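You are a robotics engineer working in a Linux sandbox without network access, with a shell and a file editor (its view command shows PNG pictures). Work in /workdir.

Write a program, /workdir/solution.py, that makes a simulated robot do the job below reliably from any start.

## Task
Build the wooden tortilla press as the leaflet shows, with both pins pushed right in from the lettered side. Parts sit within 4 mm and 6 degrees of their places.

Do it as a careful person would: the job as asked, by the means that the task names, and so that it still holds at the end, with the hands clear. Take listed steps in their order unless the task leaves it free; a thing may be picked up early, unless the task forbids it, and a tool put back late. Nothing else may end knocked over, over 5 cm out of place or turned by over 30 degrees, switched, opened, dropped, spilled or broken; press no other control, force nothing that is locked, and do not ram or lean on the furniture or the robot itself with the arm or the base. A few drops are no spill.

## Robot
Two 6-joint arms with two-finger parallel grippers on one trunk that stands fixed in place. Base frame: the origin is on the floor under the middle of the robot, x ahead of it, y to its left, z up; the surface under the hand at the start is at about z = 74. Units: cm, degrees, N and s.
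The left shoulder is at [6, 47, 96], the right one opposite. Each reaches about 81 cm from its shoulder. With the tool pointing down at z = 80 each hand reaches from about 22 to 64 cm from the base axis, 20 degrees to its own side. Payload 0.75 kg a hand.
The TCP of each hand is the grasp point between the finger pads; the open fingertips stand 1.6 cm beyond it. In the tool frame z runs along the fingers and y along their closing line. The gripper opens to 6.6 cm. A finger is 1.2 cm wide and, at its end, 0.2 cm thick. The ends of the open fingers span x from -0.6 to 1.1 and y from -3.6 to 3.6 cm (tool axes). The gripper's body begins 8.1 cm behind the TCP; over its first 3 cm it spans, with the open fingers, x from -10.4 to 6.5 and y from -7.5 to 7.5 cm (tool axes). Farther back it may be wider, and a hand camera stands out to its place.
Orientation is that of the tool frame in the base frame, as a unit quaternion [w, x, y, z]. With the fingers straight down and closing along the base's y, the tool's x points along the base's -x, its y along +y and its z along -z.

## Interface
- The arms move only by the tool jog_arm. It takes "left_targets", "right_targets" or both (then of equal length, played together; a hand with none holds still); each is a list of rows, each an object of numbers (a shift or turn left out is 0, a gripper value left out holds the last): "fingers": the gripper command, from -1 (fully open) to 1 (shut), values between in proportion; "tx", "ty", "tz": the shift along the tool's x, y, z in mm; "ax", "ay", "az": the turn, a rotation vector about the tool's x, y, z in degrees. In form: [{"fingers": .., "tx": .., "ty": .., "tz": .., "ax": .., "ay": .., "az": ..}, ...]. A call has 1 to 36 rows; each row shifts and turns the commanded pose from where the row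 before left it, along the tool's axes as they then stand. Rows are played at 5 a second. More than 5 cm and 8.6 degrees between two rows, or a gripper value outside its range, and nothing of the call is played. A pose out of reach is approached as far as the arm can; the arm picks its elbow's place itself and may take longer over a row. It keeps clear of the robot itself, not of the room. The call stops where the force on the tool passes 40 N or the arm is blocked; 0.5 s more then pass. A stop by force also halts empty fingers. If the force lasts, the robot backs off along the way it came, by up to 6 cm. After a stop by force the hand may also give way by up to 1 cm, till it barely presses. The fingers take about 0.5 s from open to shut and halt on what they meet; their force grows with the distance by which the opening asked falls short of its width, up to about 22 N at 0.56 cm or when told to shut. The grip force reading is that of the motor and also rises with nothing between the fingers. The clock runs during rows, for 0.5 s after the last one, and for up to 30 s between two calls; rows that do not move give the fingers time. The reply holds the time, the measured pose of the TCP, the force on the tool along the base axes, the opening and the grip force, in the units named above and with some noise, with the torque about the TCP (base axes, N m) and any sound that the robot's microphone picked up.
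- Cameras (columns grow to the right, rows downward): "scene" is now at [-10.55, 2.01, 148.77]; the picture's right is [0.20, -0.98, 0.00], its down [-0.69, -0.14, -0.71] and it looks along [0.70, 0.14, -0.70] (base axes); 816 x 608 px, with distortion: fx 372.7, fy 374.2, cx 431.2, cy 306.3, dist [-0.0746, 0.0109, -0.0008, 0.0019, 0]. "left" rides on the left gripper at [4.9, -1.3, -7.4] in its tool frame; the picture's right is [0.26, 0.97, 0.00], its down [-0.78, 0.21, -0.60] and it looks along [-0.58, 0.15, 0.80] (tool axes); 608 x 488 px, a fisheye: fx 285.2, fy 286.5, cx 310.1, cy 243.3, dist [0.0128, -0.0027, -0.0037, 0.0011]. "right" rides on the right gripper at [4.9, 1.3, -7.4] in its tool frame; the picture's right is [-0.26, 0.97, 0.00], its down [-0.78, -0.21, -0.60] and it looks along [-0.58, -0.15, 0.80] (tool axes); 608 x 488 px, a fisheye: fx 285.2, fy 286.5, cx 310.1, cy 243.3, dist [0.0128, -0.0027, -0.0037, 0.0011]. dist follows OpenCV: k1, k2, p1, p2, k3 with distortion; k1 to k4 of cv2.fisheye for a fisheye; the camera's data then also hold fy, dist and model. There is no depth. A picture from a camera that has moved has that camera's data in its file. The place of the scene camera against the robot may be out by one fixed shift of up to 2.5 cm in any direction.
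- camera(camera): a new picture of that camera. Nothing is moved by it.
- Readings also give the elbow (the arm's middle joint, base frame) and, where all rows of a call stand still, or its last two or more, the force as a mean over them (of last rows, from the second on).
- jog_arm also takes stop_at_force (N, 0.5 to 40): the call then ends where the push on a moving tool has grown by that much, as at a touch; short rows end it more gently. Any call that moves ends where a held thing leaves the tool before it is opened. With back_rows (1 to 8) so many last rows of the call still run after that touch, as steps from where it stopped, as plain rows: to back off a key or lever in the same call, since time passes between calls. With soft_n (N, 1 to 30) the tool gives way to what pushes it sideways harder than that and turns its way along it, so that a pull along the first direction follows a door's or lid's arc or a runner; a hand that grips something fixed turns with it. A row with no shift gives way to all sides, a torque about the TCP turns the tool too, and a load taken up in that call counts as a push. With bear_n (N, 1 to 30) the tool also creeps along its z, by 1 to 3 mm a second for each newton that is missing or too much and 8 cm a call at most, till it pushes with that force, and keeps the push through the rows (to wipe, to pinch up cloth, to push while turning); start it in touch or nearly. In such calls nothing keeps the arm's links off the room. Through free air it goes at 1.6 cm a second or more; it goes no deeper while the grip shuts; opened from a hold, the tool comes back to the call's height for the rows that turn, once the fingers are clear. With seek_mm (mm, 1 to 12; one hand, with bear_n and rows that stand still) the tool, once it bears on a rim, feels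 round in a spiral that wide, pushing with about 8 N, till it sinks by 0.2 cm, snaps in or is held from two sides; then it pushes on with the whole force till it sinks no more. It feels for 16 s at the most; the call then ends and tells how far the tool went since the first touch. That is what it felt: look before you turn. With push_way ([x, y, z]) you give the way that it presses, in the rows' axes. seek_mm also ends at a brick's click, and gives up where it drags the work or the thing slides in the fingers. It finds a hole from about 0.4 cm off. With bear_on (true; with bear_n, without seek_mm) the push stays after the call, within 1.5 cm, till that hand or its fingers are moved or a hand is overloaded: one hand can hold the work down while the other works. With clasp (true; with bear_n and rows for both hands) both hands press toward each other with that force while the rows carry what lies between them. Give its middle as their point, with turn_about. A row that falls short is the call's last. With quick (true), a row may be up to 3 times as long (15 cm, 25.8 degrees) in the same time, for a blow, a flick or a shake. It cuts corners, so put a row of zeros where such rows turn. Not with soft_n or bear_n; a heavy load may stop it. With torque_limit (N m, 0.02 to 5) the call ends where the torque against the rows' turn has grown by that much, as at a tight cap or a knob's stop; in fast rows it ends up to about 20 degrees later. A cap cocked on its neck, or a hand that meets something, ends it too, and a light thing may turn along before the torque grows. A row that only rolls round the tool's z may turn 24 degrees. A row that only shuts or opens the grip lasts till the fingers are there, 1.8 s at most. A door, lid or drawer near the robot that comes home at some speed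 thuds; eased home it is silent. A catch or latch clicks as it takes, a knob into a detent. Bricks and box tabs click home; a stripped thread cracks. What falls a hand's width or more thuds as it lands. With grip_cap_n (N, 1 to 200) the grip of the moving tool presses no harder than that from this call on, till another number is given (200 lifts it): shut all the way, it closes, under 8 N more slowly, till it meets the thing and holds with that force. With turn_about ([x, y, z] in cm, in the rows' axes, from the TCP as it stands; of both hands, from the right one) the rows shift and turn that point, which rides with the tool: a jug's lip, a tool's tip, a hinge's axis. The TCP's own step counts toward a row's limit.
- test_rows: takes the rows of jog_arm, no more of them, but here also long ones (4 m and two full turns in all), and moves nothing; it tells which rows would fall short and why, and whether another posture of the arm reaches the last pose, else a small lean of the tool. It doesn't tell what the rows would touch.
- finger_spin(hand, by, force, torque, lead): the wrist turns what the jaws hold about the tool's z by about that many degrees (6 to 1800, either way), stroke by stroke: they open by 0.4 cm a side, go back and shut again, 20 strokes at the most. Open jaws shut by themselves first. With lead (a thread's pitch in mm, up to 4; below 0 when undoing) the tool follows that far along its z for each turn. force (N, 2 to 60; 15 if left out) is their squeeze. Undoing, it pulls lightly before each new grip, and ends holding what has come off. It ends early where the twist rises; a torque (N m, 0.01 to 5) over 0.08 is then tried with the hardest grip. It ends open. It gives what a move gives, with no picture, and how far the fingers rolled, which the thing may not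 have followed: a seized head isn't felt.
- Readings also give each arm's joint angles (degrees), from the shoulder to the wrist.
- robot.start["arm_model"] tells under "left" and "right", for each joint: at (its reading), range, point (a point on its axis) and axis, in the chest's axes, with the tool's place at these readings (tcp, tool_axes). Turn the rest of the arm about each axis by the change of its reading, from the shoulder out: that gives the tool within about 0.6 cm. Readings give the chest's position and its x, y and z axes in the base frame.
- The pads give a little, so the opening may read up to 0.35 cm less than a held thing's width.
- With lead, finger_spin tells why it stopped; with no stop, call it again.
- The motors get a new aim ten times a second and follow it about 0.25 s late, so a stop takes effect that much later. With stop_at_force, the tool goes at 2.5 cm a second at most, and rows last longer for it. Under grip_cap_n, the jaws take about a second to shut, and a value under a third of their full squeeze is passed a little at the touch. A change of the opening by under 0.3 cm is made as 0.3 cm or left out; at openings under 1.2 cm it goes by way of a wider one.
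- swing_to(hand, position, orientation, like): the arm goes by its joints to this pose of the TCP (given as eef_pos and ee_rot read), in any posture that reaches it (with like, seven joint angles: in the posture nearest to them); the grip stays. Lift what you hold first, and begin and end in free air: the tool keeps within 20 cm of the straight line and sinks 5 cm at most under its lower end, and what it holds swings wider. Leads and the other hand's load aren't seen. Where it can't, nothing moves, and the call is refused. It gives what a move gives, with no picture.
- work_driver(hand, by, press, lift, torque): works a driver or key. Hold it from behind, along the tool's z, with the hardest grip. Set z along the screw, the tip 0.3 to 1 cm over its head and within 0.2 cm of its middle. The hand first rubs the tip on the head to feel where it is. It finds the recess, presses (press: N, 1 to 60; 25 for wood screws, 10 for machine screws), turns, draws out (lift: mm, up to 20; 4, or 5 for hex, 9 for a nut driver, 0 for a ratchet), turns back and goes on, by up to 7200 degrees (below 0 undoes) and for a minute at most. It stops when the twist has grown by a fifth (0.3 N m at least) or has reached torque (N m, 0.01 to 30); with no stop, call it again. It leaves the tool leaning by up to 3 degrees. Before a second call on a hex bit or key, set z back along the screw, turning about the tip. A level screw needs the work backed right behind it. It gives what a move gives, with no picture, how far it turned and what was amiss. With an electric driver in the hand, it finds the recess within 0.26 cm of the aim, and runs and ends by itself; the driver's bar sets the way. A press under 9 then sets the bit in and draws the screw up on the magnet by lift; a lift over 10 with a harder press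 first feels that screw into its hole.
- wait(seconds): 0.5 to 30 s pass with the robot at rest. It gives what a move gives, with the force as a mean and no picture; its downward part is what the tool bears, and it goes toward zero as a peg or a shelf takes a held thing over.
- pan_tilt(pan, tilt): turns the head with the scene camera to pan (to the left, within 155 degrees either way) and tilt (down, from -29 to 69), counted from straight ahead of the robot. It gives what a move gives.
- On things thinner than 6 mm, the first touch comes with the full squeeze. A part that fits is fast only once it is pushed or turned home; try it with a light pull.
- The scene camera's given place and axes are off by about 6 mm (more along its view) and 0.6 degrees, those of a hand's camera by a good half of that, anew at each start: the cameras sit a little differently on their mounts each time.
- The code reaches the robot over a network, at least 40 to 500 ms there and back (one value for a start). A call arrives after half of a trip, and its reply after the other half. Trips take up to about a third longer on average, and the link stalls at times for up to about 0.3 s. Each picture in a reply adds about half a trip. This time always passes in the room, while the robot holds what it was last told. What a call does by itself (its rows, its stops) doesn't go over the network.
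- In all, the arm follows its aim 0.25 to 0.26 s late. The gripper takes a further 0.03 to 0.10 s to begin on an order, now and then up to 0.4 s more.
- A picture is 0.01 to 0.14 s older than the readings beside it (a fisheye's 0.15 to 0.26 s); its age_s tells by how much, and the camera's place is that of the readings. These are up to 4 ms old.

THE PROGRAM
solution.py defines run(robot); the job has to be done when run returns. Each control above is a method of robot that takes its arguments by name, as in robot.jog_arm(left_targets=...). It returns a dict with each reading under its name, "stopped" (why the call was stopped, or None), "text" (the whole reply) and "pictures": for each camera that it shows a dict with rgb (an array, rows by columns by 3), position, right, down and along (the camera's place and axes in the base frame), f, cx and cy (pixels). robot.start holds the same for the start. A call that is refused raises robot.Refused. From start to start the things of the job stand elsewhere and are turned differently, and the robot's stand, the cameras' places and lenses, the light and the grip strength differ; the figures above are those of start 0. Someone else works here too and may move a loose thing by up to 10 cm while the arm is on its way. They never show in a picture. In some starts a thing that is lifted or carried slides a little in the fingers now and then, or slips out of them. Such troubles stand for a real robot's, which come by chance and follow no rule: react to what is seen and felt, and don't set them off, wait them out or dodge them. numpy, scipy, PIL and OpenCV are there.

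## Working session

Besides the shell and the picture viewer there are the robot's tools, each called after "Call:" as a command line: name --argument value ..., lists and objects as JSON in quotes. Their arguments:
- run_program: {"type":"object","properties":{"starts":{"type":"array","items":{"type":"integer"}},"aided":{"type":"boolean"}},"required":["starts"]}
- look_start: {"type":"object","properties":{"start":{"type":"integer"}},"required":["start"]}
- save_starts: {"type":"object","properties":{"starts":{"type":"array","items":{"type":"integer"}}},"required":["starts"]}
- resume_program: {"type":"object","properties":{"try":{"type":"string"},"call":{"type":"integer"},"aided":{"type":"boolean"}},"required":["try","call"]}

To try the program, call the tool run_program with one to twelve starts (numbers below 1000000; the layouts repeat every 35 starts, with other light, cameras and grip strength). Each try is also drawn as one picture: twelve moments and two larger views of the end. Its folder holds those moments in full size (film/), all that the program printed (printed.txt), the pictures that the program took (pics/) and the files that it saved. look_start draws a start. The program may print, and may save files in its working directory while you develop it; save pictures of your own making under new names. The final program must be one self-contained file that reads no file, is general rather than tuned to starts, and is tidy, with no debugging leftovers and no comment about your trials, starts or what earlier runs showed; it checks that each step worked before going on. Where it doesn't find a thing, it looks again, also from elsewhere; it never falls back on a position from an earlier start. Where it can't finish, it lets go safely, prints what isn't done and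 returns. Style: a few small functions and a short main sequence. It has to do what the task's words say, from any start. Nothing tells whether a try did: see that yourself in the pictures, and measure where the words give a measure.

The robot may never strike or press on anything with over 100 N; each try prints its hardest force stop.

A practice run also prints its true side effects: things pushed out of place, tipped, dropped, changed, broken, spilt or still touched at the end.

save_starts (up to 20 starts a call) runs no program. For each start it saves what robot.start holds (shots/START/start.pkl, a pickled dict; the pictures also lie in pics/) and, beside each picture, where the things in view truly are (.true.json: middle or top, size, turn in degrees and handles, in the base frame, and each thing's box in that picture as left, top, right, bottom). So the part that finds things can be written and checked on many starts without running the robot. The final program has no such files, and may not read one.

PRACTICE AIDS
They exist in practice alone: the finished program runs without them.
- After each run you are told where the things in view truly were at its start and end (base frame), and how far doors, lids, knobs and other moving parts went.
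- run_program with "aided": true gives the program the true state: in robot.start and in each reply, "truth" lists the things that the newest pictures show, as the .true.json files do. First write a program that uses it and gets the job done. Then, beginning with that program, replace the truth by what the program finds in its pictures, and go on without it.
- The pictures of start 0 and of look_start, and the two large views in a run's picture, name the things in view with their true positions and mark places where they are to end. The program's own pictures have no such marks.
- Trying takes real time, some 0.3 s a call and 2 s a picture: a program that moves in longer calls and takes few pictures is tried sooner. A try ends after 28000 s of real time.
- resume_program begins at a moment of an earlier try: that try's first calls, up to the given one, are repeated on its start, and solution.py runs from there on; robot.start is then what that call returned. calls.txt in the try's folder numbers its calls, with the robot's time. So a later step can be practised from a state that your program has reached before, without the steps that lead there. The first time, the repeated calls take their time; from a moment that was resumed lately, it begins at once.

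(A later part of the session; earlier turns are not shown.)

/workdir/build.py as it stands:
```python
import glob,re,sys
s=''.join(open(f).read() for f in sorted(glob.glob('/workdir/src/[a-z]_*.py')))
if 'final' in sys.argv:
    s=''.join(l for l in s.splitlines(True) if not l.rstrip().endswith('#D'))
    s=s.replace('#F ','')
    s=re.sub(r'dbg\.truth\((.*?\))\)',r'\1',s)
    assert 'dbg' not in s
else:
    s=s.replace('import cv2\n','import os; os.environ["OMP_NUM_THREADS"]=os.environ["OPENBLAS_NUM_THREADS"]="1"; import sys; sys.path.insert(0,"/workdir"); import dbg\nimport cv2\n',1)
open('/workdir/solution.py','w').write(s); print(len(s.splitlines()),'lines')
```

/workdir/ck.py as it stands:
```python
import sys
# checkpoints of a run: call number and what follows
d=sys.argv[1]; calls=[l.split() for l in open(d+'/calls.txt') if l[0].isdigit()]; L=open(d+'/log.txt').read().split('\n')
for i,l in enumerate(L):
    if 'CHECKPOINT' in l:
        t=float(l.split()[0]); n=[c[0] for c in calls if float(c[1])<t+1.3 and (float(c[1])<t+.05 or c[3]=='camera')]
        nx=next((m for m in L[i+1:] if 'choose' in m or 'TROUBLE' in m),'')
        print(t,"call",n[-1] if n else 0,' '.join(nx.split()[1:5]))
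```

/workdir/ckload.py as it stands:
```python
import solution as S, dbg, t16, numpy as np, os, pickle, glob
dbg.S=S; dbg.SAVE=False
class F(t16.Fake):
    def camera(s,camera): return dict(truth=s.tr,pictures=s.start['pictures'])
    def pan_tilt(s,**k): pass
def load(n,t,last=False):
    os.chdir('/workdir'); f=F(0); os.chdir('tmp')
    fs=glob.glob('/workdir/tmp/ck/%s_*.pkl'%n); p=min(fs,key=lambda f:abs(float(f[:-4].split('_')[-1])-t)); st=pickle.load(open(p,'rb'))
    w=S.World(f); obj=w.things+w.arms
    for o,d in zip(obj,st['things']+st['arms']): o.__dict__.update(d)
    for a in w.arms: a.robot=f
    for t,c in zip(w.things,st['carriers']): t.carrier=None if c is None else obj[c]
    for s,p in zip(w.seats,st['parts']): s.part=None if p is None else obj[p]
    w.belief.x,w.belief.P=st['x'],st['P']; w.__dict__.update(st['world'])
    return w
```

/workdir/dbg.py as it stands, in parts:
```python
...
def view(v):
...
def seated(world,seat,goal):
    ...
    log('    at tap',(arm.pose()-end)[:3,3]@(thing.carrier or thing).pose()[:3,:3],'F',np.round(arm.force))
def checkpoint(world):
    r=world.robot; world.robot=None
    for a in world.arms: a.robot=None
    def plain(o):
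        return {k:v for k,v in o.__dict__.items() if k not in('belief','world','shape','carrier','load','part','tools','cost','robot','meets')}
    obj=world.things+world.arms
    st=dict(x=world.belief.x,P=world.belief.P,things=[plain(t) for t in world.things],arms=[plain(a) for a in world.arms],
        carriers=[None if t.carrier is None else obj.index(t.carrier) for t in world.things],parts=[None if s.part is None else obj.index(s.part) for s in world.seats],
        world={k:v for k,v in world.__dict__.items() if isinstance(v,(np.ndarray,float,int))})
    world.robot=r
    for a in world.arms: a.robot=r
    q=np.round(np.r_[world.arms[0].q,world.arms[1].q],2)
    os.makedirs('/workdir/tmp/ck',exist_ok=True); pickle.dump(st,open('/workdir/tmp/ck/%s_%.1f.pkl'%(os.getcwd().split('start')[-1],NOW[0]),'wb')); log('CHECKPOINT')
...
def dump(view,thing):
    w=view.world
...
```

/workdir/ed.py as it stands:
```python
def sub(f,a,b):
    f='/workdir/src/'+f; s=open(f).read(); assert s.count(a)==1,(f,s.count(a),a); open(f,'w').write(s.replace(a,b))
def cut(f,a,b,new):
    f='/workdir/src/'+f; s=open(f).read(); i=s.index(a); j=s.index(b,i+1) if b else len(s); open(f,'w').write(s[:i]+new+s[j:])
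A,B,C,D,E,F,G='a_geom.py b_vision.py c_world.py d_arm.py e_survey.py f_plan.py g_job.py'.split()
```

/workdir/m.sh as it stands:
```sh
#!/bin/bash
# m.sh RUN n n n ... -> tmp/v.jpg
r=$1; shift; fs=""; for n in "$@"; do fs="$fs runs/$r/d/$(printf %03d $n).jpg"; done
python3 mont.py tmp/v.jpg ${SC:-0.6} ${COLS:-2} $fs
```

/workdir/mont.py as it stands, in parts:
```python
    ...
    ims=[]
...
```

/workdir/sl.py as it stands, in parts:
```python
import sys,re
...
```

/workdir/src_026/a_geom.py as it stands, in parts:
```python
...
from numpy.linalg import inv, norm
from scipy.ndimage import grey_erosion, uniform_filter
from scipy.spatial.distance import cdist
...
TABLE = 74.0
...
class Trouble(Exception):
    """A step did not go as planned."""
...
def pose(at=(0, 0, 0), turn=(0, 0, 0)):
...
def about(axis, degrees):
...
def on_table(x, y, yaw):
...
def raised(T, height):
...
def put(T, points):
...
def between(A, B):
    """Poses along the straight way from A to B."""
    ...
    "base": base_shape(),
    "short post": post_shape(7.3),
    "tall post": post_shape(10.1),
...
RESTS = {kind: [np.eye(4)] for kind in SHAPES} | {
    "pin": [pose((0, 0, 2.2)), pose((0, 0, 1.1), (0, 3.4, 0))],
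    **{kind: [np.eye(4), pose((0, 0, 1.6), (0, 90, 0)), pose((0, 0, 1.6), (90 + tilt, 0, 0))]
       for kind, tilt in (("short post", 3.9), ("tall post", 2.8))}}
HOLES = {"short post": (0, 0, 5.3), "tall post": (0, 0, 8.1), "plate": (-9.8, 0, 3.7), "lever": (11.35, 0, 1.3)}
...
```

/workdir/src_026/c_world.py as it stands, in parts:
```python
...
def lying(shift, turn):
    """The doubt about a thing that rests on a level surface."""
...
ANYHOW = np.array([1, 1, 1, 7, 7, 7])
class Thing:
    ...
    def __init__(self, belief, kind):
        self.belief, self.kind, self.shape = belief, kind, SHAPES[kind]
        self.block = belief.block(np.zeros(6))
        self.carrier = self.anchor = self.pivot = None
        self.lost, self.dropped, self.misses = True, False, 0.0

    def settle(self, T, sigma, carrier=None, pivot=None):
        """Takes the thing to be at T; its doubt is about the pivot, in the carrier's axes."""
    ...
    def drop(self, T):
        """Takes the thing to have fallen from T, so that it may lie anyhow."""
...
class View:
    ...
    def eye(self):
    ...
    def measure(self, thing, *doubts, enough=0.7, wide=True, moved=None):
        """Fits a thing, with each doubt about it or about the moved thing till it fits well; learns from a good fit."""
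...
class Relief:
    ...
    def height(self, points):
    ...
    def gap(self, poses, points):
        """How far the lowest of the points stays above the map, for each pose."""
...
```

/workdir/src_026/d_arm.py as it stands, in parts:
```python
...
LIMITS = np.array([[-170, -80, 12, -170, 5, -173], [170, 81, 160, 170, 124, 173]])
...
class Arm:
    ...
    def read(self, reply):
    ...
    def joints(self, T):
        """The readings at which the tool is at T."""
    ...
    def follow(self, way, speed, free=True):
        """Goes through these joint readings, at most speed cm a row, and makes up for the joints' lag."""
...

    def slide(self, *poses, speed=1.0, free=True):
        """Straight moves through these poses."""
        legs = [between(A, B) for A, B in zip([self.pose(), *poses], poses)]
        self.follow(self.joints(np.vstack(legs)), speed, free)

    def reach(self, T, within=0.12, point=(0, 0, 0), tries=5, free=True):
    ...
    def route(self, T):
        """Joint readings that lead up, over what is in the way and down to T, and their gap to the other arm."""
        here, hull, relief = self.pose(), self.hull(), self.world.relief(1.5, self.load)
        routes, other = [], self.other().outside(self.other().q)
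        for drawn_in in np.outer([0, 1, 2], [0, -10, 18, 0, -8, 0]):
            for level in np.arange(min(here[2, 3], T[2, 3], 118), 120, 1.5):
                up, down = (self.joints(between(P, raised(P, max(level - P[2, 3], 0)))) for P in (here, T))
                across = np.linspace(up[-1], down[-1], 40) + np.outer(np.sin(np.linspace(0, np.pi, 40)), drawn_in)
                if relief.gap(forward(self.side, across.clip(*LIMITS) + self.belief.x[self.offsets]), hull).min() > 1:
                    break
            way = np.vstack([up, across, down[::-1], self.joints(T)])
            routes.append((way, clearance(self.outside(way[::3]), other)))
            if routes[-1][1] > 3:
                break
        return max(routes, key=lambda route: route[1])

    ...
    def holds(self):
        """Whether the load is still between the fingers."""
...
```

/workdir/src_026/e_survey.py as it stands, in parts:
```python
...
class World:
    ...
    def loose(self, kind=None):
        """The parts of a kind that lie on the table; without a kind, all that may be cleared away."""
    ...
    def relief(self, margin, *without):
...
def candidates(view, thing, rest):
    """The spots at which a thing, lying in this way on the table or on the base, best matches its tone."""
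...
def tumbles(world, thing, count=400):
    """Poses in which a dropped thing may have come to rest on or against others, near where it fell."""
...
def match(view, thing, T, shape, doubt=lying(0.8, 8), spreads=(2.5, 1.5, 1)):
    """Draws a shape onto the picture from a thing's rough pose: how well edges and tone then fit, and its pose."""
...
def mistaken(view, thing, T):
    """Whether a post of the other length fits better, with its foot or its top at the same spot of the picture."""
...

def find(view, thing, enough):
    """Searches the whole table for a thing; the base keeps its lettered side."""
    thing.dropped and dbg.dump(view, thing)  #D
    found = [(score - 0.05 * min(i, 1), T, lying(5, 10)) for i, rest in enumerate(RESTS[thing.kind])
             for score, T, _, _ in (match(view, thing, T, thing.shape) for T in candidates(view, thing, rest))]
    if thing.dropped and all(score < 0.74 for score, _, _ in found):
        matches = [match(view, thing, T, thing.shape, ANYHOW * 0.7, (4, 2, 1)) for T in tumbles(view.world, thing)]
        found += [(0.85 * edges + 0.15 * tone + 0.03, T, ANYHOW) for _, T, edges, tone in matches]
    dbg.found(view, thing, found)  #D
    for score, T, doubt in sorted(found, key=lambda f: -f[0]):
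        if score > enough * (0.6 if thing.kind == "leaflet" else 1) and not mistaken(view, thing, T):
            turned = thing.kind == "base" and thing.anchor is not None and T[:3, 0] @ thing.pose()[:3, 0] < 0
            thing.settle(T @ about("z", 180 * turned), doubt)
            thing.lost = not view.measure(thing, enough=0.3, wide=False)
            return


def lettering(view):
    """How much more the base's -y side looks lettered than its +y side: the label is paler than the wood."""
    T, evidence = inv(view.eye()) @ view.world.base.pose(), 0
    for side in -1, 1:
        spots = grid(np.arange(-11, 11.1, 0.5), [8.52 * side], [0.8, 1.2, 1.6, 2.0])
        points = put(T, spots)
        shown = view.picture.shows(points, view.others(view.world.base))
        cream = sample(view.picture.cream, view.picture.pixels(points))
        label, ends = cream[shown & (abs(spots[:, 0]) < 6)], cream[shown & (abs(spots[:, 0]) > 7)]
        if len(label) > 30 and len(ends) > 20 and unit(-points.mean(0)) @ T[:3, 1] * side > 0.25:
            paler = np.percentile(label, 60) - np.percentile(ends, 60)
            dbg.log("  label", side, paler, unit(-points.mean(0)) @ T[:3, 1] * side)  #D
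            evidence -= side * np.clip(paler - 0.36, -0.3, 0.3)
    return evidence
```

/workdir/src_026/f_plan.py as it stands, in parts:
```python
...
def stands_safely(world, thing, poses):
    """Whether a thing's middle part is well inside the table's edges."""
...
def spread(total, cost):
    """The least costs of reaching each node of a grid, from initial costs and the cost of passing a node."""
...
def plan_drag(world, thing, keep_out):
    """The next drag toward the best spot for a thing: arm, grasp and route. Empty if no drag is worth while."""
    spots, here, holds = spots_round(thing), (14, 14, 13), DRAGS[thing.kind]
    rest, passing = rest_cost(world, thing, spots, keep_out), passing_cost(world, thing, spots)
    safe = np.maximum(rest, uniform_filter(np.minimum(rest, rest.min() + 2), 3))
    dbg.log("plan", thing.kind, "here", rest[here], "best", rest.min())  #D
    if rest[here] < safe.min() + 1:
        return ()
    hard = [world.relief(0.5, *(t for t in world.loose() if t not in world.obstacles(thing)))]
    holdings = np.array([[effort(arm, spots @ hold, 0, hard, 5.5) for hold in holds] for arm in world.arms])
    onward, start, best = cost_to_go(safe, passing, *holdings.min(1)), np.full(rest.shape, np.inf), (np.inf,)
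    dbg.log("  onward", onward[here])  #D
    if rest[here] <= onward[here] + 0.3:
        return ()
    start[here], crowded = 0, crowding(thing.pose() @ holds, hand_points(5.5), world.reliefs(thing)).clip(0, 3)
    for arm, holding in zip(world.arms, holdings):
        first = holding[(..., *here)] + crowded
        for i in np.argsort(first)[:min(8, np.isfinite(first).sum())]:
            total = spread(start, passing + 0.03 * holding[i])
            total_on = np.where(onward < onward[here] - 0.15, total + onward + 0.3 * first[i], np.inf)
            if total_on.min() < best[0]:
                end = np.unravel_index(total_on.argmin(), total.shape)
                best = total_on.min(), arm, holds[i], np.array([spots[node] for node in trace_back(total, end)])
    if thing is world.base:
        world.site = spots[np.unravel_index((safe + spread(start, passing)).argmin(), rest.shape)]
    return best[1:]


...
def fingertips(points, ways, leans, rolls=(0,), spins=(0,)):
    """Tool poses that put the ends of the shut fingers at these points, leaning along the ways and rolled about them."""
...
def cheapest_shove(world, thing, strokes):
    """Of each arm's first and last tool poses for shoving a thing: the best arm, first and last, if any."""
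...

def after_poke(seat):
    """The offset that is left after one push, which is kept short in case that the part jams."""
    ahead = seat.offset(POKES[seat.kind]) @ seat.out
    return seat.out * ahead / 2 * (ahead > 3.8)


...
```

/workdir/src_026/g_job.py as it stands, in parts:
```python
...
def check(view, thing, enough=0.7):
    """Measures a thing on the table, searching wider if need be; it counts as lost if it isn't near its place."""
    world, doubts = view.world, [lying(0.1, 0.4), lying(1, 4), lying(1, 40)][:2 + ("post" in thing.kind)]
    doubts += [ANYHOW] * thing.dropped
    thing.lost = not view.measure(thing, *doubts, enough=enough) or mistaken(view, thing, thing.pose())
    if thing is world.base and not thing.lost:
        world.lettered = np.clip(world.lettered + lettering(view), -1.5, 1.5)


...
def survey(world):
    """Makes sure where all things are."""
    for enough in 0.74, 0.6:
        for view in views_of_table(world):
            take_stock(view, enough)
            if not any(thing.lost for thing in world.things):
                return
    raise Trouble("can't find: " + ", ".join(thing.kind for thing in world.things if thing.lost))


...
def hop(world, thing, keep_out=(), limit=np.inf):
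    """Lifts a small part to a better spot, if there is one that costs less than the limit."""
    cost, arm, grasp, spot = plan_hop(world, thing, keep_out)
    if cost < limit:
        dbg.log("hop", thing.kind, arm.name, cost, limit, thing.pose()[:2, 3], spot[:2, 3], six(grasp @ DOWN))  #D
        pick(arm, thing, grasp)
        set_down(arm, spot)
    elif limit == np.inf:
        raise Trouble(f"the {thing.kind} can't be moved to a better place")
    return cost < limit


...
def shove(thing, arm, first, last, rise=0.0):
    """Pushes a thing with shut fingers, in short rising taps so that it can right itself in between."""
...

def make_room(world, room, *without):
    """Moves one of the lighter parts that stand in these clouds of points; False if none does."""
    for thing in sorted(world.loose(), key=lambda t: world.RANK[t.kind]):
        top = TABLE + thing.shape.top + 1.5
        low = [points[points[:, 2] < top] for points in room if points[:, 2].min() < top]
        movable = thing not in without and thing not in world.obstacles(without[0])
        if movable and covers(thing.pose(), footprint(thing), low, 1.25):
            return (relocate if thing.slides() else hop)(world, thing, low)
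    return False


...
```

```bash
cd /workdir && python3 - <<'E'
from ed import *
# continuous joint paths
sub(D,'''    def slide(self, *poses, speed=1.0, free=True):
        """Straight moves through these poses."""
        legs = [between(A, B) for A, B in zip([self.pose(), *poses], poses)]
        self.follow(self.joints(np.vstack(legs)), speed, free)
''','''    def trace(self, *poses):
        """Joint readings along straight ways through these poses; a joint stays at its limit and never spins round."""
        tools = np.vstack([poses[:1], *map(between, poses, poses[1:])])
        return np.unwrap(self.joints(tools), period=360, axis=0).clip(*LIMITS)

    def slide(self, *poses, speed=1.0, free=True):
        self.follow(self.trace(self.pose(), *poses)[1:], speed, free)
''')
sub(D,'up, down = (self.joints(between(P, raised(P, max(level - P[2, 3], 0)))) for P in (here, T))','up, down = (self.trace(P, raised(P, max(level - P[2, 3], 0))) for P in (here, T))')
sub(D,'way = np.vstack([up, across, down[::-1], self.joints(T)])','way = np.vstack([up[1:], across, down[::-1]])')
sub(A,'from scipy.ndimage import grey_erosion, uniform_filter','from scipy.ndimage import grey_erosion, morphological_gradient, uniform_filter')
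sub(F,'''            total = spread(start, passing + 0.03 * holding[i])
''','''            spin = np.where(np.isfinite(holding[i]), arm.joints(spots @ holds[i])[..., 5], 0)
            total = spread(start, np.where(morphological_gradient(spin, 3) > 200, np.inf, passing + 0.03 * holding[i]))
''')
# finding
sub(A,'''    "pin": [pose((0, 0, 2.2)), pose((0, 0, 1.1), (0, 3.4, 0))],
''','''    "pin": [pose((0, 0, 2.2)), pose((0, 0, 1.1), (0, 3.4, 0))],
    "lever": [np.eye(4), pose((0, 1.3, 1.95), (90, 0, 0))],
''')
cut(E,'def find(view, thing, enough):','def lettering','''def find(view, thing, enough):
    """Searches the whole table for a thing. A spot where it has just been missed is left to another view to judge."""
    thing.dropped and dbg.dump(view, thing)  #D
    found = [(score - 0.05 * min(i, 1), T, lying(5, 10)) for i, rest in enumerate(RESTS[thing.kind])
             for score, T, _, _ in (match(view, thing, T, thing.shape) for T in candidates(view, thing, rest))]
    if thing.dropped and all(score < enough for score, _, _ in found):
        matches = [match(view, thing, T, thing.shape, ANYHOW * 0.7, (4, 2, 1)) for T in tumbles(view.world, thing)]
        found += [(0.85 * edges + 0.15 * tone + 0.03, T, ANYHOW) for _, T, edges, tone in matches]
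    dbg.found(view, thing, found)  #D
    missed, thing.misses = thing.misses > 15, 0.0
    for score, T, doubt in sorted(found, key=lambda f: -f[0]):
        if score > enough * (0.6 if thing.kind == "leaflet" else 1) and not mistaken(view, thing, T):
            if not missed or norm(put(T - thing.pose(), [thing.shape.middle])) > 2:
                turned = thing.kind == "base" and thing.anchor is not None and T[:3, 0] @ thing.pose()[:3, 0] < 0
                thing.settle(T @ about("z", 180 * turned), doubt)
                thing.lost = not view.measure(thing, enough=0.3, wide=False)
            return


''')
sub(G,'for enough in 0.74, 0.6:','for enough in 0.8, 0.65:')
# nudge
sub(F,'def after_poke(seat):','''def plan_nudge(world, thing):
    """How to shove a thing into the open; a lever is pushed across its top, which topples it from its side."""
    T, (close, wide) = thing.pose(), (world.relief(margin, thing) for margin in (0, 3))
    points, middle = put(T, thing.shape.points), put(T, [thing.shape.middle])[0]
    ways = about("z", range(0, 360, 20))[:, :3, 0]
    paths = pose(np.multiply.outer([2, 4, 6, 8], ways))
    blocked = close.gap(paths, points).min(0) < min(close.gap(np.eye(4), points), 0) - 0.6
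    cost = (wide.height(put(paths, points)) > TABLE).mean((0, 2)) + 3 * blocked
    cost += 0.01 * cdist((middle + 8 * ways)[:, :2], [(40, 30), (40, -30)]).min(1)
    cost += 3 * ~stands_safely(world, thing, paths[-1] @ T) + abs(ways @ T[:3, 0]) * (thing.kind == "lever")
    for way in ways[np.argsort(cost)[:(cost < 3).sum()]]:
        aside = abs(np.cross(points - middle, way)[:, 2]).clip(0.4)
        tip = points[(points @ (way - (0, 0, 0.2)) + 3 * aside).argmin()] - 1.5 * way
        tip[2] = max(tip[2] - 0.8, close.height(tip) + 0.6)
        stroke = [fingertips(tip + far * way, way, [0, 15, 30], [-25, 0, 25], [0, 180]) for far in (0, 9)]
        if plan := cheapest_shove(world, thing, [stroke] * 2):
            return plan
    return ()


def after_poke(seat):''')
sub(G,'''        raise Trouble(f"the {thing.kind} can't be moved to a better place")
''','''        nudge(world, thing)
        raise Trouble(f"the {thing.kind} could not be lifted where it lay")
''')
sub(G,'def make_room(','''def nudge(world, thing):
    """Shoves a thing into the open if it can; either way, the thing is then searched for anew."""
    if plan := plan_nudge(world, thing):
        dbg.log("nudge", thing.kind, plan[0].name, plan[1][:3, 3], plan[2][:3, 3])  #D
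        shove(thing, *plan, rise=0.5 * (thing.kind == "lever"))
        thing.drop(pose(0.7 * (plan[2] - plan[1])[:3, 3]) @ thing.pose())
    else:
        thing.lost, thing.misses = True, 100


def make_room(''')
E
python3 build.py; cat > t69.py <<'E'
from ckload import *
for n,t,kind in((3,252.8,'short post'),(6,565.7,'plate'),(16,503.9,'plate'),(18,636.3,'plate'),(27,1e4,'plate'),(31,1e4,'lever')):
    w=load(n,t); th=[x for x in w.loose(kind) if x.dropped][0]
    if kind=='lever': th.settle(S.on_table(56.8,-3.2,65)@S.RESTS['lever'][1],np.zeros(6))
    p=S.plan_nudge(w,th)
    print(n,kind,S.put(th.pose(),[th.shape.middle]),th.pose()[:3,2],'base',w.base.pose()[:2,3], p and (p[0].name,S.put(p[1],[(.4,0,1.58)]),(p[2]-p[1])[:3,3],p[1][:3,2]))
E
python3 t69.py; for s in 3 6 18 31 21; do python3 ck.py runs/026_start$s | tail -8; done
```

```text
1896 lines
3 short post [[42.36 24.34 75.6 ]] [-0.09  1.    0.  ] base [40.72  2.85] ('left', array([[44.75, 21.8 , 76.4 ]]), array([-6.89,  5.79,  0.  ]), array([ 0., -0., -1.]))
6 plate [[51.33  4.38 78.65]] [0.21 0.05 0.98] base [40.22 -2.12] ('left', array([[45.36, -5.67, 78.97]]), array([4.5 , 7.79, 0.  ]), array([ 0.37, -0.21, -0.91]))
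16 plate [[52.89 11.1  79.47]] [0.27 0.04 0.96] base [41.72  4.31] ('left', array([[46.2 ,  0.37, 80.33]]), array([4.5 , 7.79, 0.  ]), array([ 0.37, -0.21, -0.91]))
18 plate [[55.18 14.84 80.47]] [0.58 0.04 0.81] base [44.5  3.4] ('left', array([[48.1 ,  3.35, 83.56]]), array([4.5 , 7.79, 0.  ]), array([ 0.37, -0.21, -0.91]))
27 plate [[50.64 10.73 79.13]] [ 0.53 -0.1   0.84] base [39.63  6.36] ('left', array([[39.84,  1.65, 80.55]]), array([6.89, 5.79, 0.  ]), array([ 0.27, -0.32, -0.91]))
163.7 call 71 choose short post 1
210.8 call 94 choose short post 1
252.8 call 112 TROUBLE the short post
252.8 call 112 TROUBLE the short post
252.8 call 112 TROUBLE the short post
252.8 call 112 TROUBLE the short post
252.8 call 112 TROUBLE the short post
252.8 call 112 
480.3 call 278 choose plate 1.23 left
522.8 call 301 choose plate 1.23 left
565.7 call 320 TROUBLE the plate can't
565.7 call 320 TROUBLE the plate can't
565.7 call 320 TROUBLE the plate can't
565.7 call 320 TROUBLE the plate can't
565.7 call 320 TROUBLE the plate can't
565.7 call 320 
544.2 call 269 choose plate 1.07 left
598.0 call 292 choose plate 1.07 left
636.3 call 311 TROUBLE the plate can't
636.3 call 311 TROUBLE the plate can't
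636.3 call 311 TROUBLE the plate can't
636.3 call 311 TROUBLE the plate can't
636.3 call 311 TROUBLE the plate can't
636.3 call 311 
1137.3 call 593 choose lever 0.76 right
1245.9 call 640 choose lever 0.76 right
1374.1 call 698 TROUBLE the lever is
1397.0 call 705 TROUBLE the lever is
1418.6 call 711 TROUBLE the lever is
1440.2 call 717 TROUBLE the lever is
1461.7 call 723 TROUBLE the lever is
1483.2 call 729 
9.0 call 3 TROUBLE the base is
37.4 call 13 TROUBLE the tall post
88.4 call 35 TROUBLE the tall post
88.4 call 35 TROUBLE the tall post
88.4 call 35 TROUBLE the tall post
88.4 call 35 TROUBLE the tall post
88.4 call 35 TROUBLE the tall post
88.4 call 35 Traceback (most recent call last):
  File "/workdir/t69.py", line 3, in <module>
    w=load(n,t); th=[x for x in w.loose(kind) if x.dropped][0]
                    ~~~~~~~~~~~~~~~~~~~~~~~~~~~~~~~~~~~~~~~^^^
IndexError: list index out of range
```

```bash
cd /workdir && python3 - <<'E'
s=open('dbg.py').read()
s=s.replace("def checkpoint(world):\n","SEATED0=[]\ndef checkpoint(world):\n    SEATED0.append(len(world.seated()))\n    if os.path.exists('/workdir/tmp/stopafter') and SEATED0[-1]>SEATED0[0]: sys._getframe(1).f_globals['next_step']=lambda w:False\n")
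open('dbg.py','w').write(s)
E
touch tmp/stopafter; rm -f tmp/markdrop; python3 ck.py runs/026_start27 | tail -3; python3 ck.py runs/026_start16 | tail -3
```

```text
553.9 call 288 TROUBLE the plate can't
553.9 call 288 TROUBLE the plate can't
553.9 call 288 
503.9 call 275 TROUBLE the plate can't
503.9 call 275 TROUBLE the plate can't
503.9 call 275 
```

Call:
resume_program --try "026_start3" --call 112 --aided true

```text
start 3: the program ran to its end; ended at 401 s after 83 calls; force stops 0; side effects: none; picture: runs/027_start3/film.png
truly, at the start (base frame, cm): wooden press base middle [50.2, -11.1, 75.4], turned -114.0 degrees; short wooden post middle [47.0, 10.4, 77.6], turned 58.0 degrees; short wooden post middle [53.0, 14.0, 77.6], turned 152.0 degrees; tall wooden post middle [40.2, -41.5, 79.0], turned 120.0 degrees; tall wooden post middle [33.8, -12.8, 79.0], turned 156.0 degrees; wooden press plate middle [53.4, 33.1, 76.6], turned -91.0 degrees; wooden press lever middle [69.6, -28.1, 75.3], turned -89.0 degrees; wooden pin middle [53.8, -35.0, 76.2], turned -66.0 degrees; wooden pin middle [56.4, -40.8, 76.2], turned -66.0 degrees; pin rest middle [55.2, -37.9, 75.0], turned -66.0 degrees
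truly, at the end (base frame, cm): wooden press base middle [40.3, 2.9, 75.4], turned -84.0 degrees; short wooden post middle [42.4, 13.0, 78.8], turned -84.0 degrees; short wooden post middle [53.0, 14.0, 77.6], turned 152.0 degrees; tall wooden post middle [40.2, -41.5, 79.0], turned 120.0 degrees; tall wooden post middle [62.0, -24.8, 79.0], turned 35.0 degrees; wooden press plate middle [53.4, 33.1, 76.6], turned -91.0 degrees; wooden press lever middle [69.6, -28.1, 75.3], turned -89.0 degrees; wooden pin middle [53.8, -35.0, 76.2], turned -66.0 degrees; wooden pin middle [56.4, -40.8, 76.2], turned -66.0 degrees; pin rest middle [55.2, -37.9, 75.0], turned -66.0 degrees
the short post could not be lifted where it lay
Not done: short post 2, tall post 1, tall post 2, plate, pin 1, lever, pin 2
```

Call:
resume_program --try "026_start18" --call 311 --aided true

```text
start 18: the program ran to its end; ended at 748 s after 33 calls; force stops 0; side effects: none; picture: runs/028_start18/film.png
truly, at the start (base frame, cm): wooden press base middle [54.3, 7.8, 75.4], turned 170.0 degrees; short wooden post middle [42.1, 23.7, 77.6], turned 178.0 degrees; short wooden post middle [59.1, 49.1, 77.6], turned 135.0 degrees; tall wooden post middle [41.6, -7.7, 79.0], turned -69.0 degrees; tall wooden post middle [58.9, -8.3, 79.0], turned 45.0 degrees; wooden press plate middle [68.7, 33.6, 76.6], turned 179.0 degrees; wooden press lever middle [65.2, -34.9, 75.3], turned -170.0 degrees; wooden pin middle [51.0, -17.2, 76.2], turned -89.0 degrees; wooden pin middle [51.1, -23.6, 76.2], turned -89.0 degrees; pin rest middle [51.2, -20.5, 75.0], turned -89.0 degrees
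truly, at the end (base frame, cm): wooden press base middle [44.3, 3.3, 75.4], turned -87.0 degrees; short wooden post middle [40.6, 13.0, 78.8], turned 93.0 degrees; short wooden post middle [46.8, 13.2, 78.8], turned -87.0 degrees; tall wooden post middle [48.0, -6.4, 80.2], turned -87.0 degrees; tall wooden post middle [41.7, -6.8, 80.2], turned 94.0 degrees; wooden press plate middle [54.8, 14.6, 80.7], turned -86.0 degrees; wooden press lever middle [65.2, -34.9, 75.3], turned -170.0 degrees; wooden pin middle [51.0, -17.2, 76.2], turned -89.0 degrees; wooden pin middle [51.1, -23.6, 76.2], turned -89.0 degrees; husk tamale middle [48.0, -78.8, 76.8], turned -90.0 degrees
the plate is not where it was
the plate is not where it was
the plate is not where it was
the plate is not where it was
the plate is not where it was
Not done: plate, pin 1, lever, pin 2
```

```bash
cd /workdir; python3 sl.py runs/028_start18 0 2000 all | cut -c1-150 | head -24; ls runs/028_start18/d | head -20; SC=0.5 COLS=2 ./m.sh 028_start18 0 1
```

```text
 636.3 restored /workdir/tmp/ck/18_636.3.pkl
 636.3 left mount 0.57 [0.31 0.12 -0.67 0. -0.01 -0.01]
 636.3 right mount 0.80 [-0.03 -0.03 -0.86 -0.01 -0.02 0. ]
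 636.3 pic 0 base 0.90 n 276 e [0. -0.05 0.09 0.15 0.03 -0.02]
 636.3 label -1 1.88 0.54
 636.3 pic 0 pin rest 0.94 n 122 e [-0.01 -0.01 -0.04 -0.02 -0. 0.02]
 636.3 pic 0 plate 0.87 n 391 e [0.01 0.02 -0.02 -0.01 -0. 0. ]
 636.3 pic 0 lever 0.92 n 267 e [-0.01 0. -0.03 0. -0.01 0. ]
 636.3 pic 0 pin 0.95 n 117 e [-0. -0. -0.01 0. 0.02 0. ]
 636.3 pic 0 pin 0.95 n 115 e [0. -0. -0.01 0. 0.02 0.02]
 636.3 nudge plate left [47.72 4.03 84.98] [52.22 11.82 84.98]
 648.2 lag left [0.16 1.53 -0.89 -0.48 1.01 0.27] F [-6.8 8. -0.1] q [-50. 50. 57. 13. 50. -113.]
 648.2 pic 1 plate 0.66 n 416 e [0.06 -0.25 0.13 -0.02 -0.2 0.05]
 648.2 pic 1 plate 0.67 n 416 e [0.06 -0.25 0.13 -0.02 -0.2 0.05]
 648.2 pic 1 plate 0.68 n 416 e [0.06 -0.28 0.14 -0.1 -0.32 -0.1 ]
 648.2 TROUBLE the plate is not where it was
 654.8 lag left [-1.12 0.33 -0.43 1.11 0.64 -1.55] F [6.8 1.5 1.9] q [16. -8. 100. 4. 88. 17.]
 654.8 pic 2 base 0.90 n 276 e [0. -0.04 0.06 0.11 0.02 0.02]
 654.8 label -1 1.89 0.54
 654.8 pic 2 pin rest 0.94 n 122 e [0. -0. -0.03 -0.02 -0. -0. ]
 654.8 pic 2 lever 0.93 n 267 e [-0. 0.01 -0.03 0. -0.01 -0. ]
 654.8 pic 2 pin 0.95 n 117 e [0.01 -0. -0.01 0. 0.02 0. ]
 654.8 pic 2 pin 0.95 n 115 e [0. -0. -0.01 0. 0.02 -0.01]
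 654.8 find plate 0.93 next 0.78 at [55.1 14.8 80.6] up 0.8 yaw -86 err [0.3 0.24 -0.15 0.25]
000.jpg
001.jpg
001_1.pkl
001_2.pkl
001_3.pkl
002.jpg
003.jpg
003_1.pkl
003_2.pkl
003_3.pkl
004.jpg
005.jpg
005_1.pkl
005_2.pkl
005_3.pkl
006.jpg
007.jpg
007_1.pkl
007_2.pkl
007_3.pkl
```

View /workdir/tmp/v.jpg

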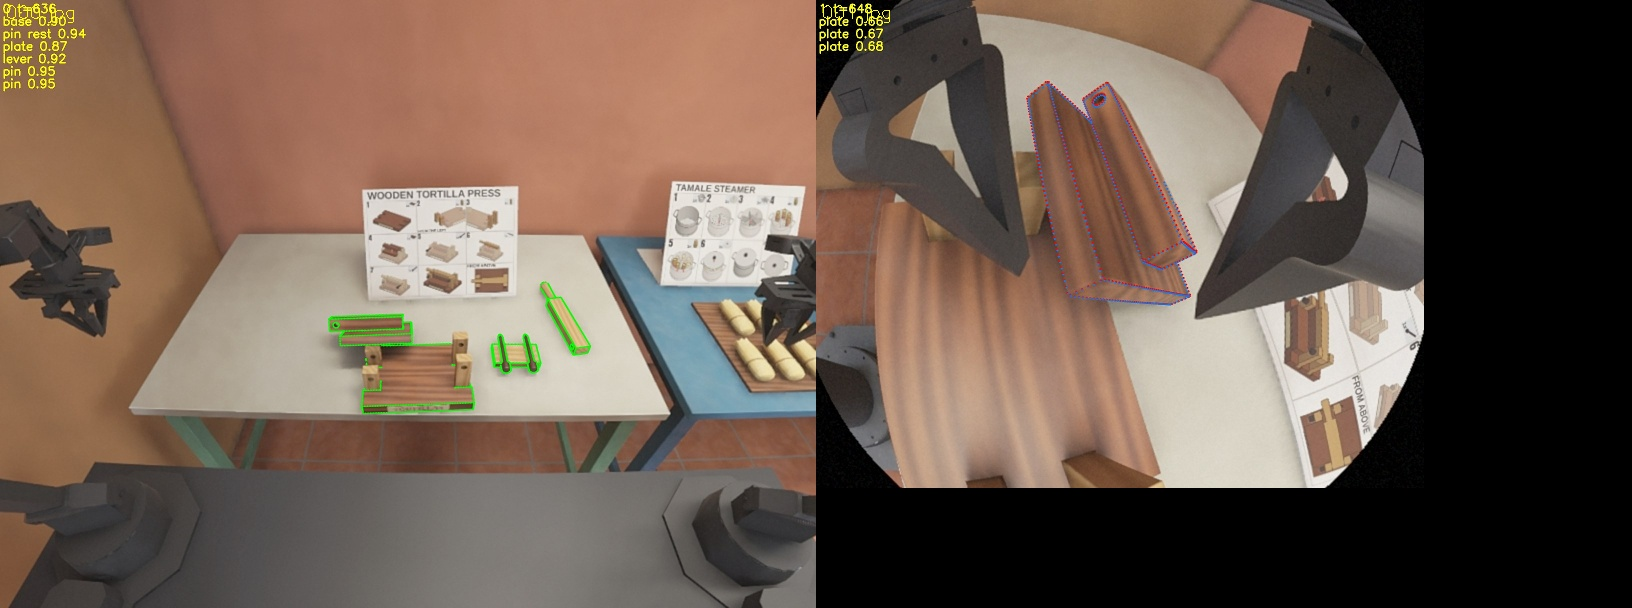

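```bash
cd /workdir && python3 - <<'E'
from ed import *
sub(G,'''    thing.lost = not view.measure(thing, *doubts, enough=enough) or mistaken(view, thing, thing.pose())
''','''    shows = view.measure(thing, *doubts, enough=min(enough, 0.57) if thing.faint else enough)
    thing.lost, thing.faint = not shows or mistaken(view, thing, thing.pose()), not shows and thing.misses == 0
''')
sub(G,'''    """Measures a thing on the table, searching wider if need be; it counts as lost if it isn't near its place."""''','''    """Measures a thing on the table; it is lost if it isn't near its place. If it showed faintly, less will do next."""''')
sub(C,'self.lost, self.dropped, self.misses = True, False, 0.0','self.lost, self.dropped, self.faint, self.misses = True, False, False, 0.0')
E
python3 build.py; python3 sl.py runs/027_start3 0 2000 top | cut -c1-150 | head -12
```

```text
1897 lines
 252.8 restored /workdir/tmp/ck/3_252.8.pkl
 252.8 left mount 0.62 [0.51 0.06 -0.57 0.01 -0. -0.01]
 252.8 right mount 0.92 [-0.02 -0.06 -0.24 0.02 -0. -0.01]
 252.8 nudge short post left [45.05 21.55 77.98] [38.16 27.33 77.98]
 297.4 TROUBLE the short post could not be lifted where it lay
 301.1 hop short post left 0.89 inf [35.35 25.92] [35.35 29.92] [-1.06 0. 5.49 -76.07 0. 163.14]
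 345.9 choose short post 1 0.00 left [35.27 29.8 74. ] [0.4 0. 6.2 0. -0. 0. ] [-9.4 3.15 7.4 0. -0. 0. ]
 396.1 SEATED short post 1 [-0.17 -0.15 -0.01] [-1.5 1.1 0.6] base [40.78 2.84 -84.04]
 401.3 real s 305.62
```

Call:
resume_program --try "026_start18" --call 311 --aided true

```text
start 18: the program ran to its end; ended at 1038 s after 196 calls; force stops 0; side effects: none; picture: runs/029_start18/film.png
truly, at the start (base frame, cm): wooden press base middle [54.3, 7.8, 75.4], turned 170.0 degrees; short wooden post middle [42.1, 23.7, 77.6], turned 178.0 degrees; short wooden post middle [59.1, 49.1, 77.6], turned 135.0 degrees; tall wooden post middle [41.6, -7.7, 79.0], turned -69.0 degrees; tall wooden post middle [58.9, -8.3, 79.0], turned 45.0 degrees; wooden press plate middle [68.7, 33.6, 76.6], turned 179.0 degrees; wooden press lever middle [65.2, -34.9, 75.3], turned -170.0 degrees; wooden pin middle [51.0, -17.2, 76.2], turned -89.0 degrees; wooden pin middle [51.1, -23.6, 76.2], turned -89.0 degrees; pin rest middle [51.2, -20.5, 75.0], turned -89.0 degrees
truly, at the end (base frame, cm): wooden press base middle [44.2, 3.3, 75.4], turned -86.0 degrees; short wooden post middle [40.4, 13.0, 78.8], turned 94.0 degrees; short wooden post middle [46.7, 13.4, 78.8], turned -86.0 degrees; tall wooden post middle [48.0, -6.3, 80.2], turned -86.0 degrees; tall wooden post middle [41.7, -6.8, 80.2], turned 94.0 degrees; wooden press plate middle [44.2, 5.1, 79.4], turned -86.0 degrees; wooden press lever middle [65.2, -34.9, 75.3], turned -170.0 degrees; wooden pin middle [51.0, -17.2, 76.2], turned -89.0 degrees; wooden pin middle [51.1, -23.6, 76.2], turned -89.0 degrees; husk tamale middle [48.0, -78.8, 76.8], turned -90.0 degrees
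the plate is not where it was
the plate could not be lifted where it lay
the plate is not where it was
the plate could not be lifted where it lay
the plate could not be lifted where it lay
Not done: pin 1, lever, pin 2
```

Call:
resume_program --try "026_start27" --call 288 --aided true

```text
start 27: the program ran to its end; ended at 1300 s after 461 calls; force stops 0; side effects: none; picture: runs/030_start27/film.png
truly, at the start (base frame, cm): wooden press base middle [51.8, 8.6, 75.4], turned 80.0 degrees; short wooden post middle [42.5, 27.3, 77.6], turned -144.0 degrees; short wooden post middle [63.6, 26.2, 77.6], turned -158.0 degrees; tall wooden post middle [43.3, -16.6, 79.0], turned 45.0 degrees; tall wooden post middle [34.9, 11.2, 79.0], turned 145.0 degrees; wooden press plate middle [47.9, 46.9, 76.6], turned 93.0 degrees; wooden press lever middle [47.4, -25.5, 75.3], turned -4.0 degrees; wooden pin middle [53.0, -9.7, 76.2], turned -91.0 degrees; wooden pin middle [52.9, -16.1, 76.2], turned -91.0 degrees; pin rest middle [53.1, -13.0, 75.0], turned -91.0 degrees
truly, at the end (base frame, cm): wooden press base middle [39.5, 6.0, 75.4], turned -85.0 degrees; short wooden post middle [41.7, 16.1, 78.8], turned 95.0 degrees; short wooden post middle [35.4, 15.5, 78.8], turned 95.0 degrees; tall wooden post middle [43.5, -3.6, 80.2], turned 95.0 degrees; tall wooden post middle [37.2, -4.2, 80.2], turned 95.0 degrees; wooden press plate middle [39.4, 7.7, 79.4], turned -85.0 degrees; wooden press lever middle [47.4, -25.5, 75.3], turned -4.0 degrees; wooden pin middle [53.0, -9.7, 76.2], turned -91.0 degrees; wooden pin middle [52.9, -16.1, 76.2], turned -91.0 degrees; husk tamale middle [43.0, -73.8, 76.8], turned -90.0 degrees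; husk tamale middle [43.0, -81.6, 76.8], turned -90.0 degrees
the plate could not be lifted where it lay
the plate could not be lifted where it lay
the plate could not be lifted where it lay
the plate has turned in the fingers
Not done: pin 1, lever, pin 2
```

Call:
resume_program --try "026_start31" --call 705 --aided true

```text
start 31: the program ran to its end; ended at 1572 s after 72 calls; force stops 0; side effects: none; picture: runs/031_start31/film.png
truly, at the start (base frame, cm): wooden press base middle [44.8, 4.1, 75.4], turned 89.0 degrees; short wooden post middle [31.1, 8.3, 77.6], turned 123.0 degrees; short wooden post middle [34.9, 24.5, 77.6], turned -3.0 degrees; tall wooden post middle [35.7, -13.8, 79.0], turned 50.0 degrees; tall wooden post middle [40.3, -35.9, 79.0], turned 44.0 degrees; wooden press plate middle [54.9, 32.6, 76.6], turned -26.0 degrees; wooden press lever middle [59.9, -9.3, 75.3], turned 93.0 degrees; wooden pin middle [47.1, -17.9, 76.2], turned -125.0 degrees; wooden pin middle [43.4, -23.1, 76.2], turned -125.0 degrees; pin rest middle [45.3, -20.7, 75.0], turned -125.0 degrees
truly, at the end (base frame, cm): wooden press base middle [40.8, 6.1, 75.4], turned -75.0 degrees; short wooden post middle [35.3, 14.8, 78.8], turned -75.0 degrees; short wooden post middle [41.3, 16.5, 78.8], turned -74.0 degrees; tall wooden post middle [46.4, -2.6, 80.2], turned 104.0 degrees; tall wooden post middle [40.3, -4.2, 80.2], turned 105.0 degrees; wooden press plate middle [40.5, 7.7, 79.4], turned -75.0 degrees; wooden press lever middle [57.8, -1.9, 75.9], turned 45.0 degrees; wooden pin middle [29.7, -45.2, 75.9], turned -106.0 degrees; wooden pin middle [37.8, 15.5, 80.4], turned -74.0 degrees; pin rest middle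 [33.8, -49.2, 75.0], turned -97.0 degrees; husk tamale middle [38.0, -78.8, 76.8], turned -90.0 degrees; husk tamale middle [38.0, -86.6, 76.8], turned -90.0 degrees
the lever could not be lifted where it lay
the lever could not be lifted where it lay
the lever could not be lifted where it lay
the lever could not be lifted where it lay
the lever could not be lifted where it lay
Not done: lever, pin 2
```

```bash
cd /workdir; for r in 029_start18 030_start27 031_start31; do echo == $r; grep -E "nudge|TROUBLE|  find|drag |hop|choose|rake|SEATED|CAUGHT|plan " runs/$r/log.txt | sed 's/  */ /g' | cut -c1-140 | head -40; done; python3 - <<'E'
import cv2,numpy as np,glob
ims=[]
for r in ('029_start18','030_start27','031_start31'):
    fs=sorted(glob.glob(f'runs/{r}/pics/*scene.png')); print(r,len(fs)); row=[]
    for f in fs[-12:][:0]+[f for f in fs if int(f.split('/')[-1][:3])>=0][:6]:
        im=cv2.imread(f)[240:430,280:540]; im=(255*(im/255.)**0.7).astype(np.uint8); cv2.putText(im,f.split('/')[-1][:3],(5,15),0,0.5,(0,255,255),1); row.append(im)
    ims.append(np.hstack(row+[0*row[0]]*(6-len(row))))
cv2.imwrite('tmp/v.jpg',np.vstack(ims))
E
```

```text
== 029_start18
 636.3 nudge plate left [47.73 4.03 84.97] [52.23 11.82 84.97]
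 648.2 TROUBLE the plate is not where it was
 654.7 find plate 0.94 next 0.77 at [55.1 14.8 80.6] up 0.8 yaw -86 err [ 0.27 0.22 -0.13 0.16]
 654.7 nudge plate left [47.8 4.05 84.88] [52.3 11.85 84.88]
 709.5 TROUBLE the plate could not be lifted where it lay
 714.8 find plate 0.90 next 0.75 at [57.3 16.1 78.2] up 1.0 yaw -86 err [ 0.33 0.29 -0.05 0.59]
 714.8 nudge plate left [54.5 5.29 79.14] [56.06 14.16 79.14]
 731.5 TROUBLE the plate is not where it was
 738.5 find plate 0.91 next 0.75 at [57.3 16.1 78.3] up 1.0 yaw -86 err [0.29 0.3 0.03 0.72]
 738.5 nudge plate left [54.49 5.3 79.22] [56.05 14.16 79.22]
 788.8 TROUBLE the plate could not be lifted where it lay
 794.6 find plate 0.89 next 0.70 at [60.7 24.2 77.6] up 1.0 yaw -91 err [ 0.48 0.3 -0.41 1.37]
 794.6 nudge plate left [61.94 13.19 77.72] [60.38 22.06 77.72]
 860.3 TROUBLE the plate could not be lifted where it lay
 866.5 find plate 0.90 next 0.69 at [58.8 30.4 76.6] up 1.0 yaw -93 err [-0.01 0.15 0. 0.39]
 866.5 plan plate here 3.40 best 0.99
 866.5 drag plate left [ -7.4 0. 4.3 0. -0. 180. ] [ 58.71 28.78 -92.61] [ 50.71 36.78 -92.61] 5
 907.6 plan plate here 1.00 best 1.00
 907.6 choose plate 1.00 left [50.42 36.68 74. ] [ -1.05 0. 4.1 -46.59 0. 173.87] [ -1.05 0. 6.9 -46.59 0. 173.87]
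 982.1 CAUGHT plate 2.50
1025.5 SEATED plate [-0.15 0.11 0. ] [0. 0.1 0.3] base [ 44.78 3.53 -86.01]
== 030_start27
 553.9 nudge plate left [39.1 1.91 81.99] [45.99 7.69 81.99]
 614.4 TROUBLE the plate could not be lifted where it lay
 620.4 find plate 0.88 next 0.72 at [51.5 10.7 78.6] up 1.0 yaw -101 err [ 0.27 -0.18 0.02 0.09]
 620.4 nudge plate left [40.66 2.56 80.95] [47.55 8.35 80.95]
 674.9 TROUBLE the plate could not be lifted where it lay
 679.9 find plate 0.91 next 0.75 at [54.7 11.3 78. ] up 1.0 yaw -91 err [ 0.35 0.02 -0.22 0.44]
 679.9 nudge plate left [44.2 3.19 78.9 ] [51.1 8.98 78.9 ]
 731.6 TROUBLE the plate could not be lifted where it lay
 737.5 find plate 0.91 next 0.60 at [56.1 11.5 76.6] up 1.0 yaw -85 err [ 0.13 -0.01 -0. -0.26]
 737.5 plan plate here inf best 0.10
 737.5 drag plate left [ -7.38 0. 4.16 -31.26 0. 177.27] [ 56.28 9.8 -85.31] [ 54.28 35.8 -55.31] 14
 793.0 plan plate here 0.10 best 0.10
 793.0 choose plate 0.10 left [53.92 35.92 74. ] [ -1.09 0. 4.23 -15.69 0. 179.32] [ -1.09 0. 7.03 -15.69 0. 179.32]
 882.2 CAUGHT plate 4.70
 958.0 CAUGHT plate 2.50
1009.4 CAUGHT plate 2.50
1018.7 TROUBLE the plate has turned in the fingers
1082.2 SEATED short post 2 [ 0.06 -0.09 -0.04] [-0.4 0.2 -1.3] base [ 39.7 6.29 -84.72]
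1114.3 SEATED short post 1 [-0.03 -0.08 -0.02] [-0.7 0.3 -0.5] base [ 39.71 5.95 -84.6 ]
1142.8 SEATED tall post 1 [-0. -0. -0.01] [-0. 0.1 -0.1] base [ 39.75 5.89 -84.75]
1148.8 plan plate here 0.12 best 0.12
1148.8 choose plate 0.12 left [52.22 34.51 74. ] [ -1.09 0. 4.2 -23.49 0. 178.46] [ -1.09 0. 7. -23.49 0. 178.46]
1232.9 CAUGHT plate 2.50
1286.2 SEATED plate [-0.04 0.17 -0. ] [0. 0. 0.2] base [ 39.78 5.8 -84.67]
== 031_start31
1397.0 find lever 0.88 next 0.64 at [57.1 -3. 76. ] up 0.0 yaw 65 err [0.31 0.23 0.05 0.45]
1397.0 nudge lever left [61.27 12.03 77.98] [59.71 3.16 77.98]
1440.0 TROUBLE the lever could not be lifted where it lay
1445.7 find lever 0.87 next 0.64 at [57.8 -4.2 75.9] up 0.0 yaw 56 err [0.37 0.12 0.05 1.04]
1445.7 nudge lever right [ 49.98 -17.29 77.27] [54.48 -9.49 77.27]
1494.6 TROUBLE the lever could not be lifted where it lay
1501.1 find lever 0.88 next 0.67 at [58. -3.1 75.9] up 0.0 yaw 50 err [0.35 0.23 0.05 0.67]
1501.1 nudge lever right [ 50.13 -15.82 76.21] [54.63 -8.02 76.21]
1548.5 TROUBLE the lever could not be lifted where it lay
1554.4 find lever 0.86 next 0.69 at [58.1 -1.7 75.9] up 0.0 yaw 45 err [0.34 0.21 0.05 0.22]
1554.4 TROUBLE the lever could not be lifted where it lay
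1554.4 find lever 0.87 next 0.68 at [58.1 -1.7 75.9] up 0.0 yaw 45 err [0.33 0.19 0.05 0.2 ]
1565.4 find lever 0.90 next 0.65 at [58.1 -1.6 75.9] up 0.0 yaw 45 err [ 0.27 0.33 0.05 -0.45]
1565.4 TROUBLE the lever could not be lifted where it lay
029_start18 7
030_start27 9
031_start31 5
```

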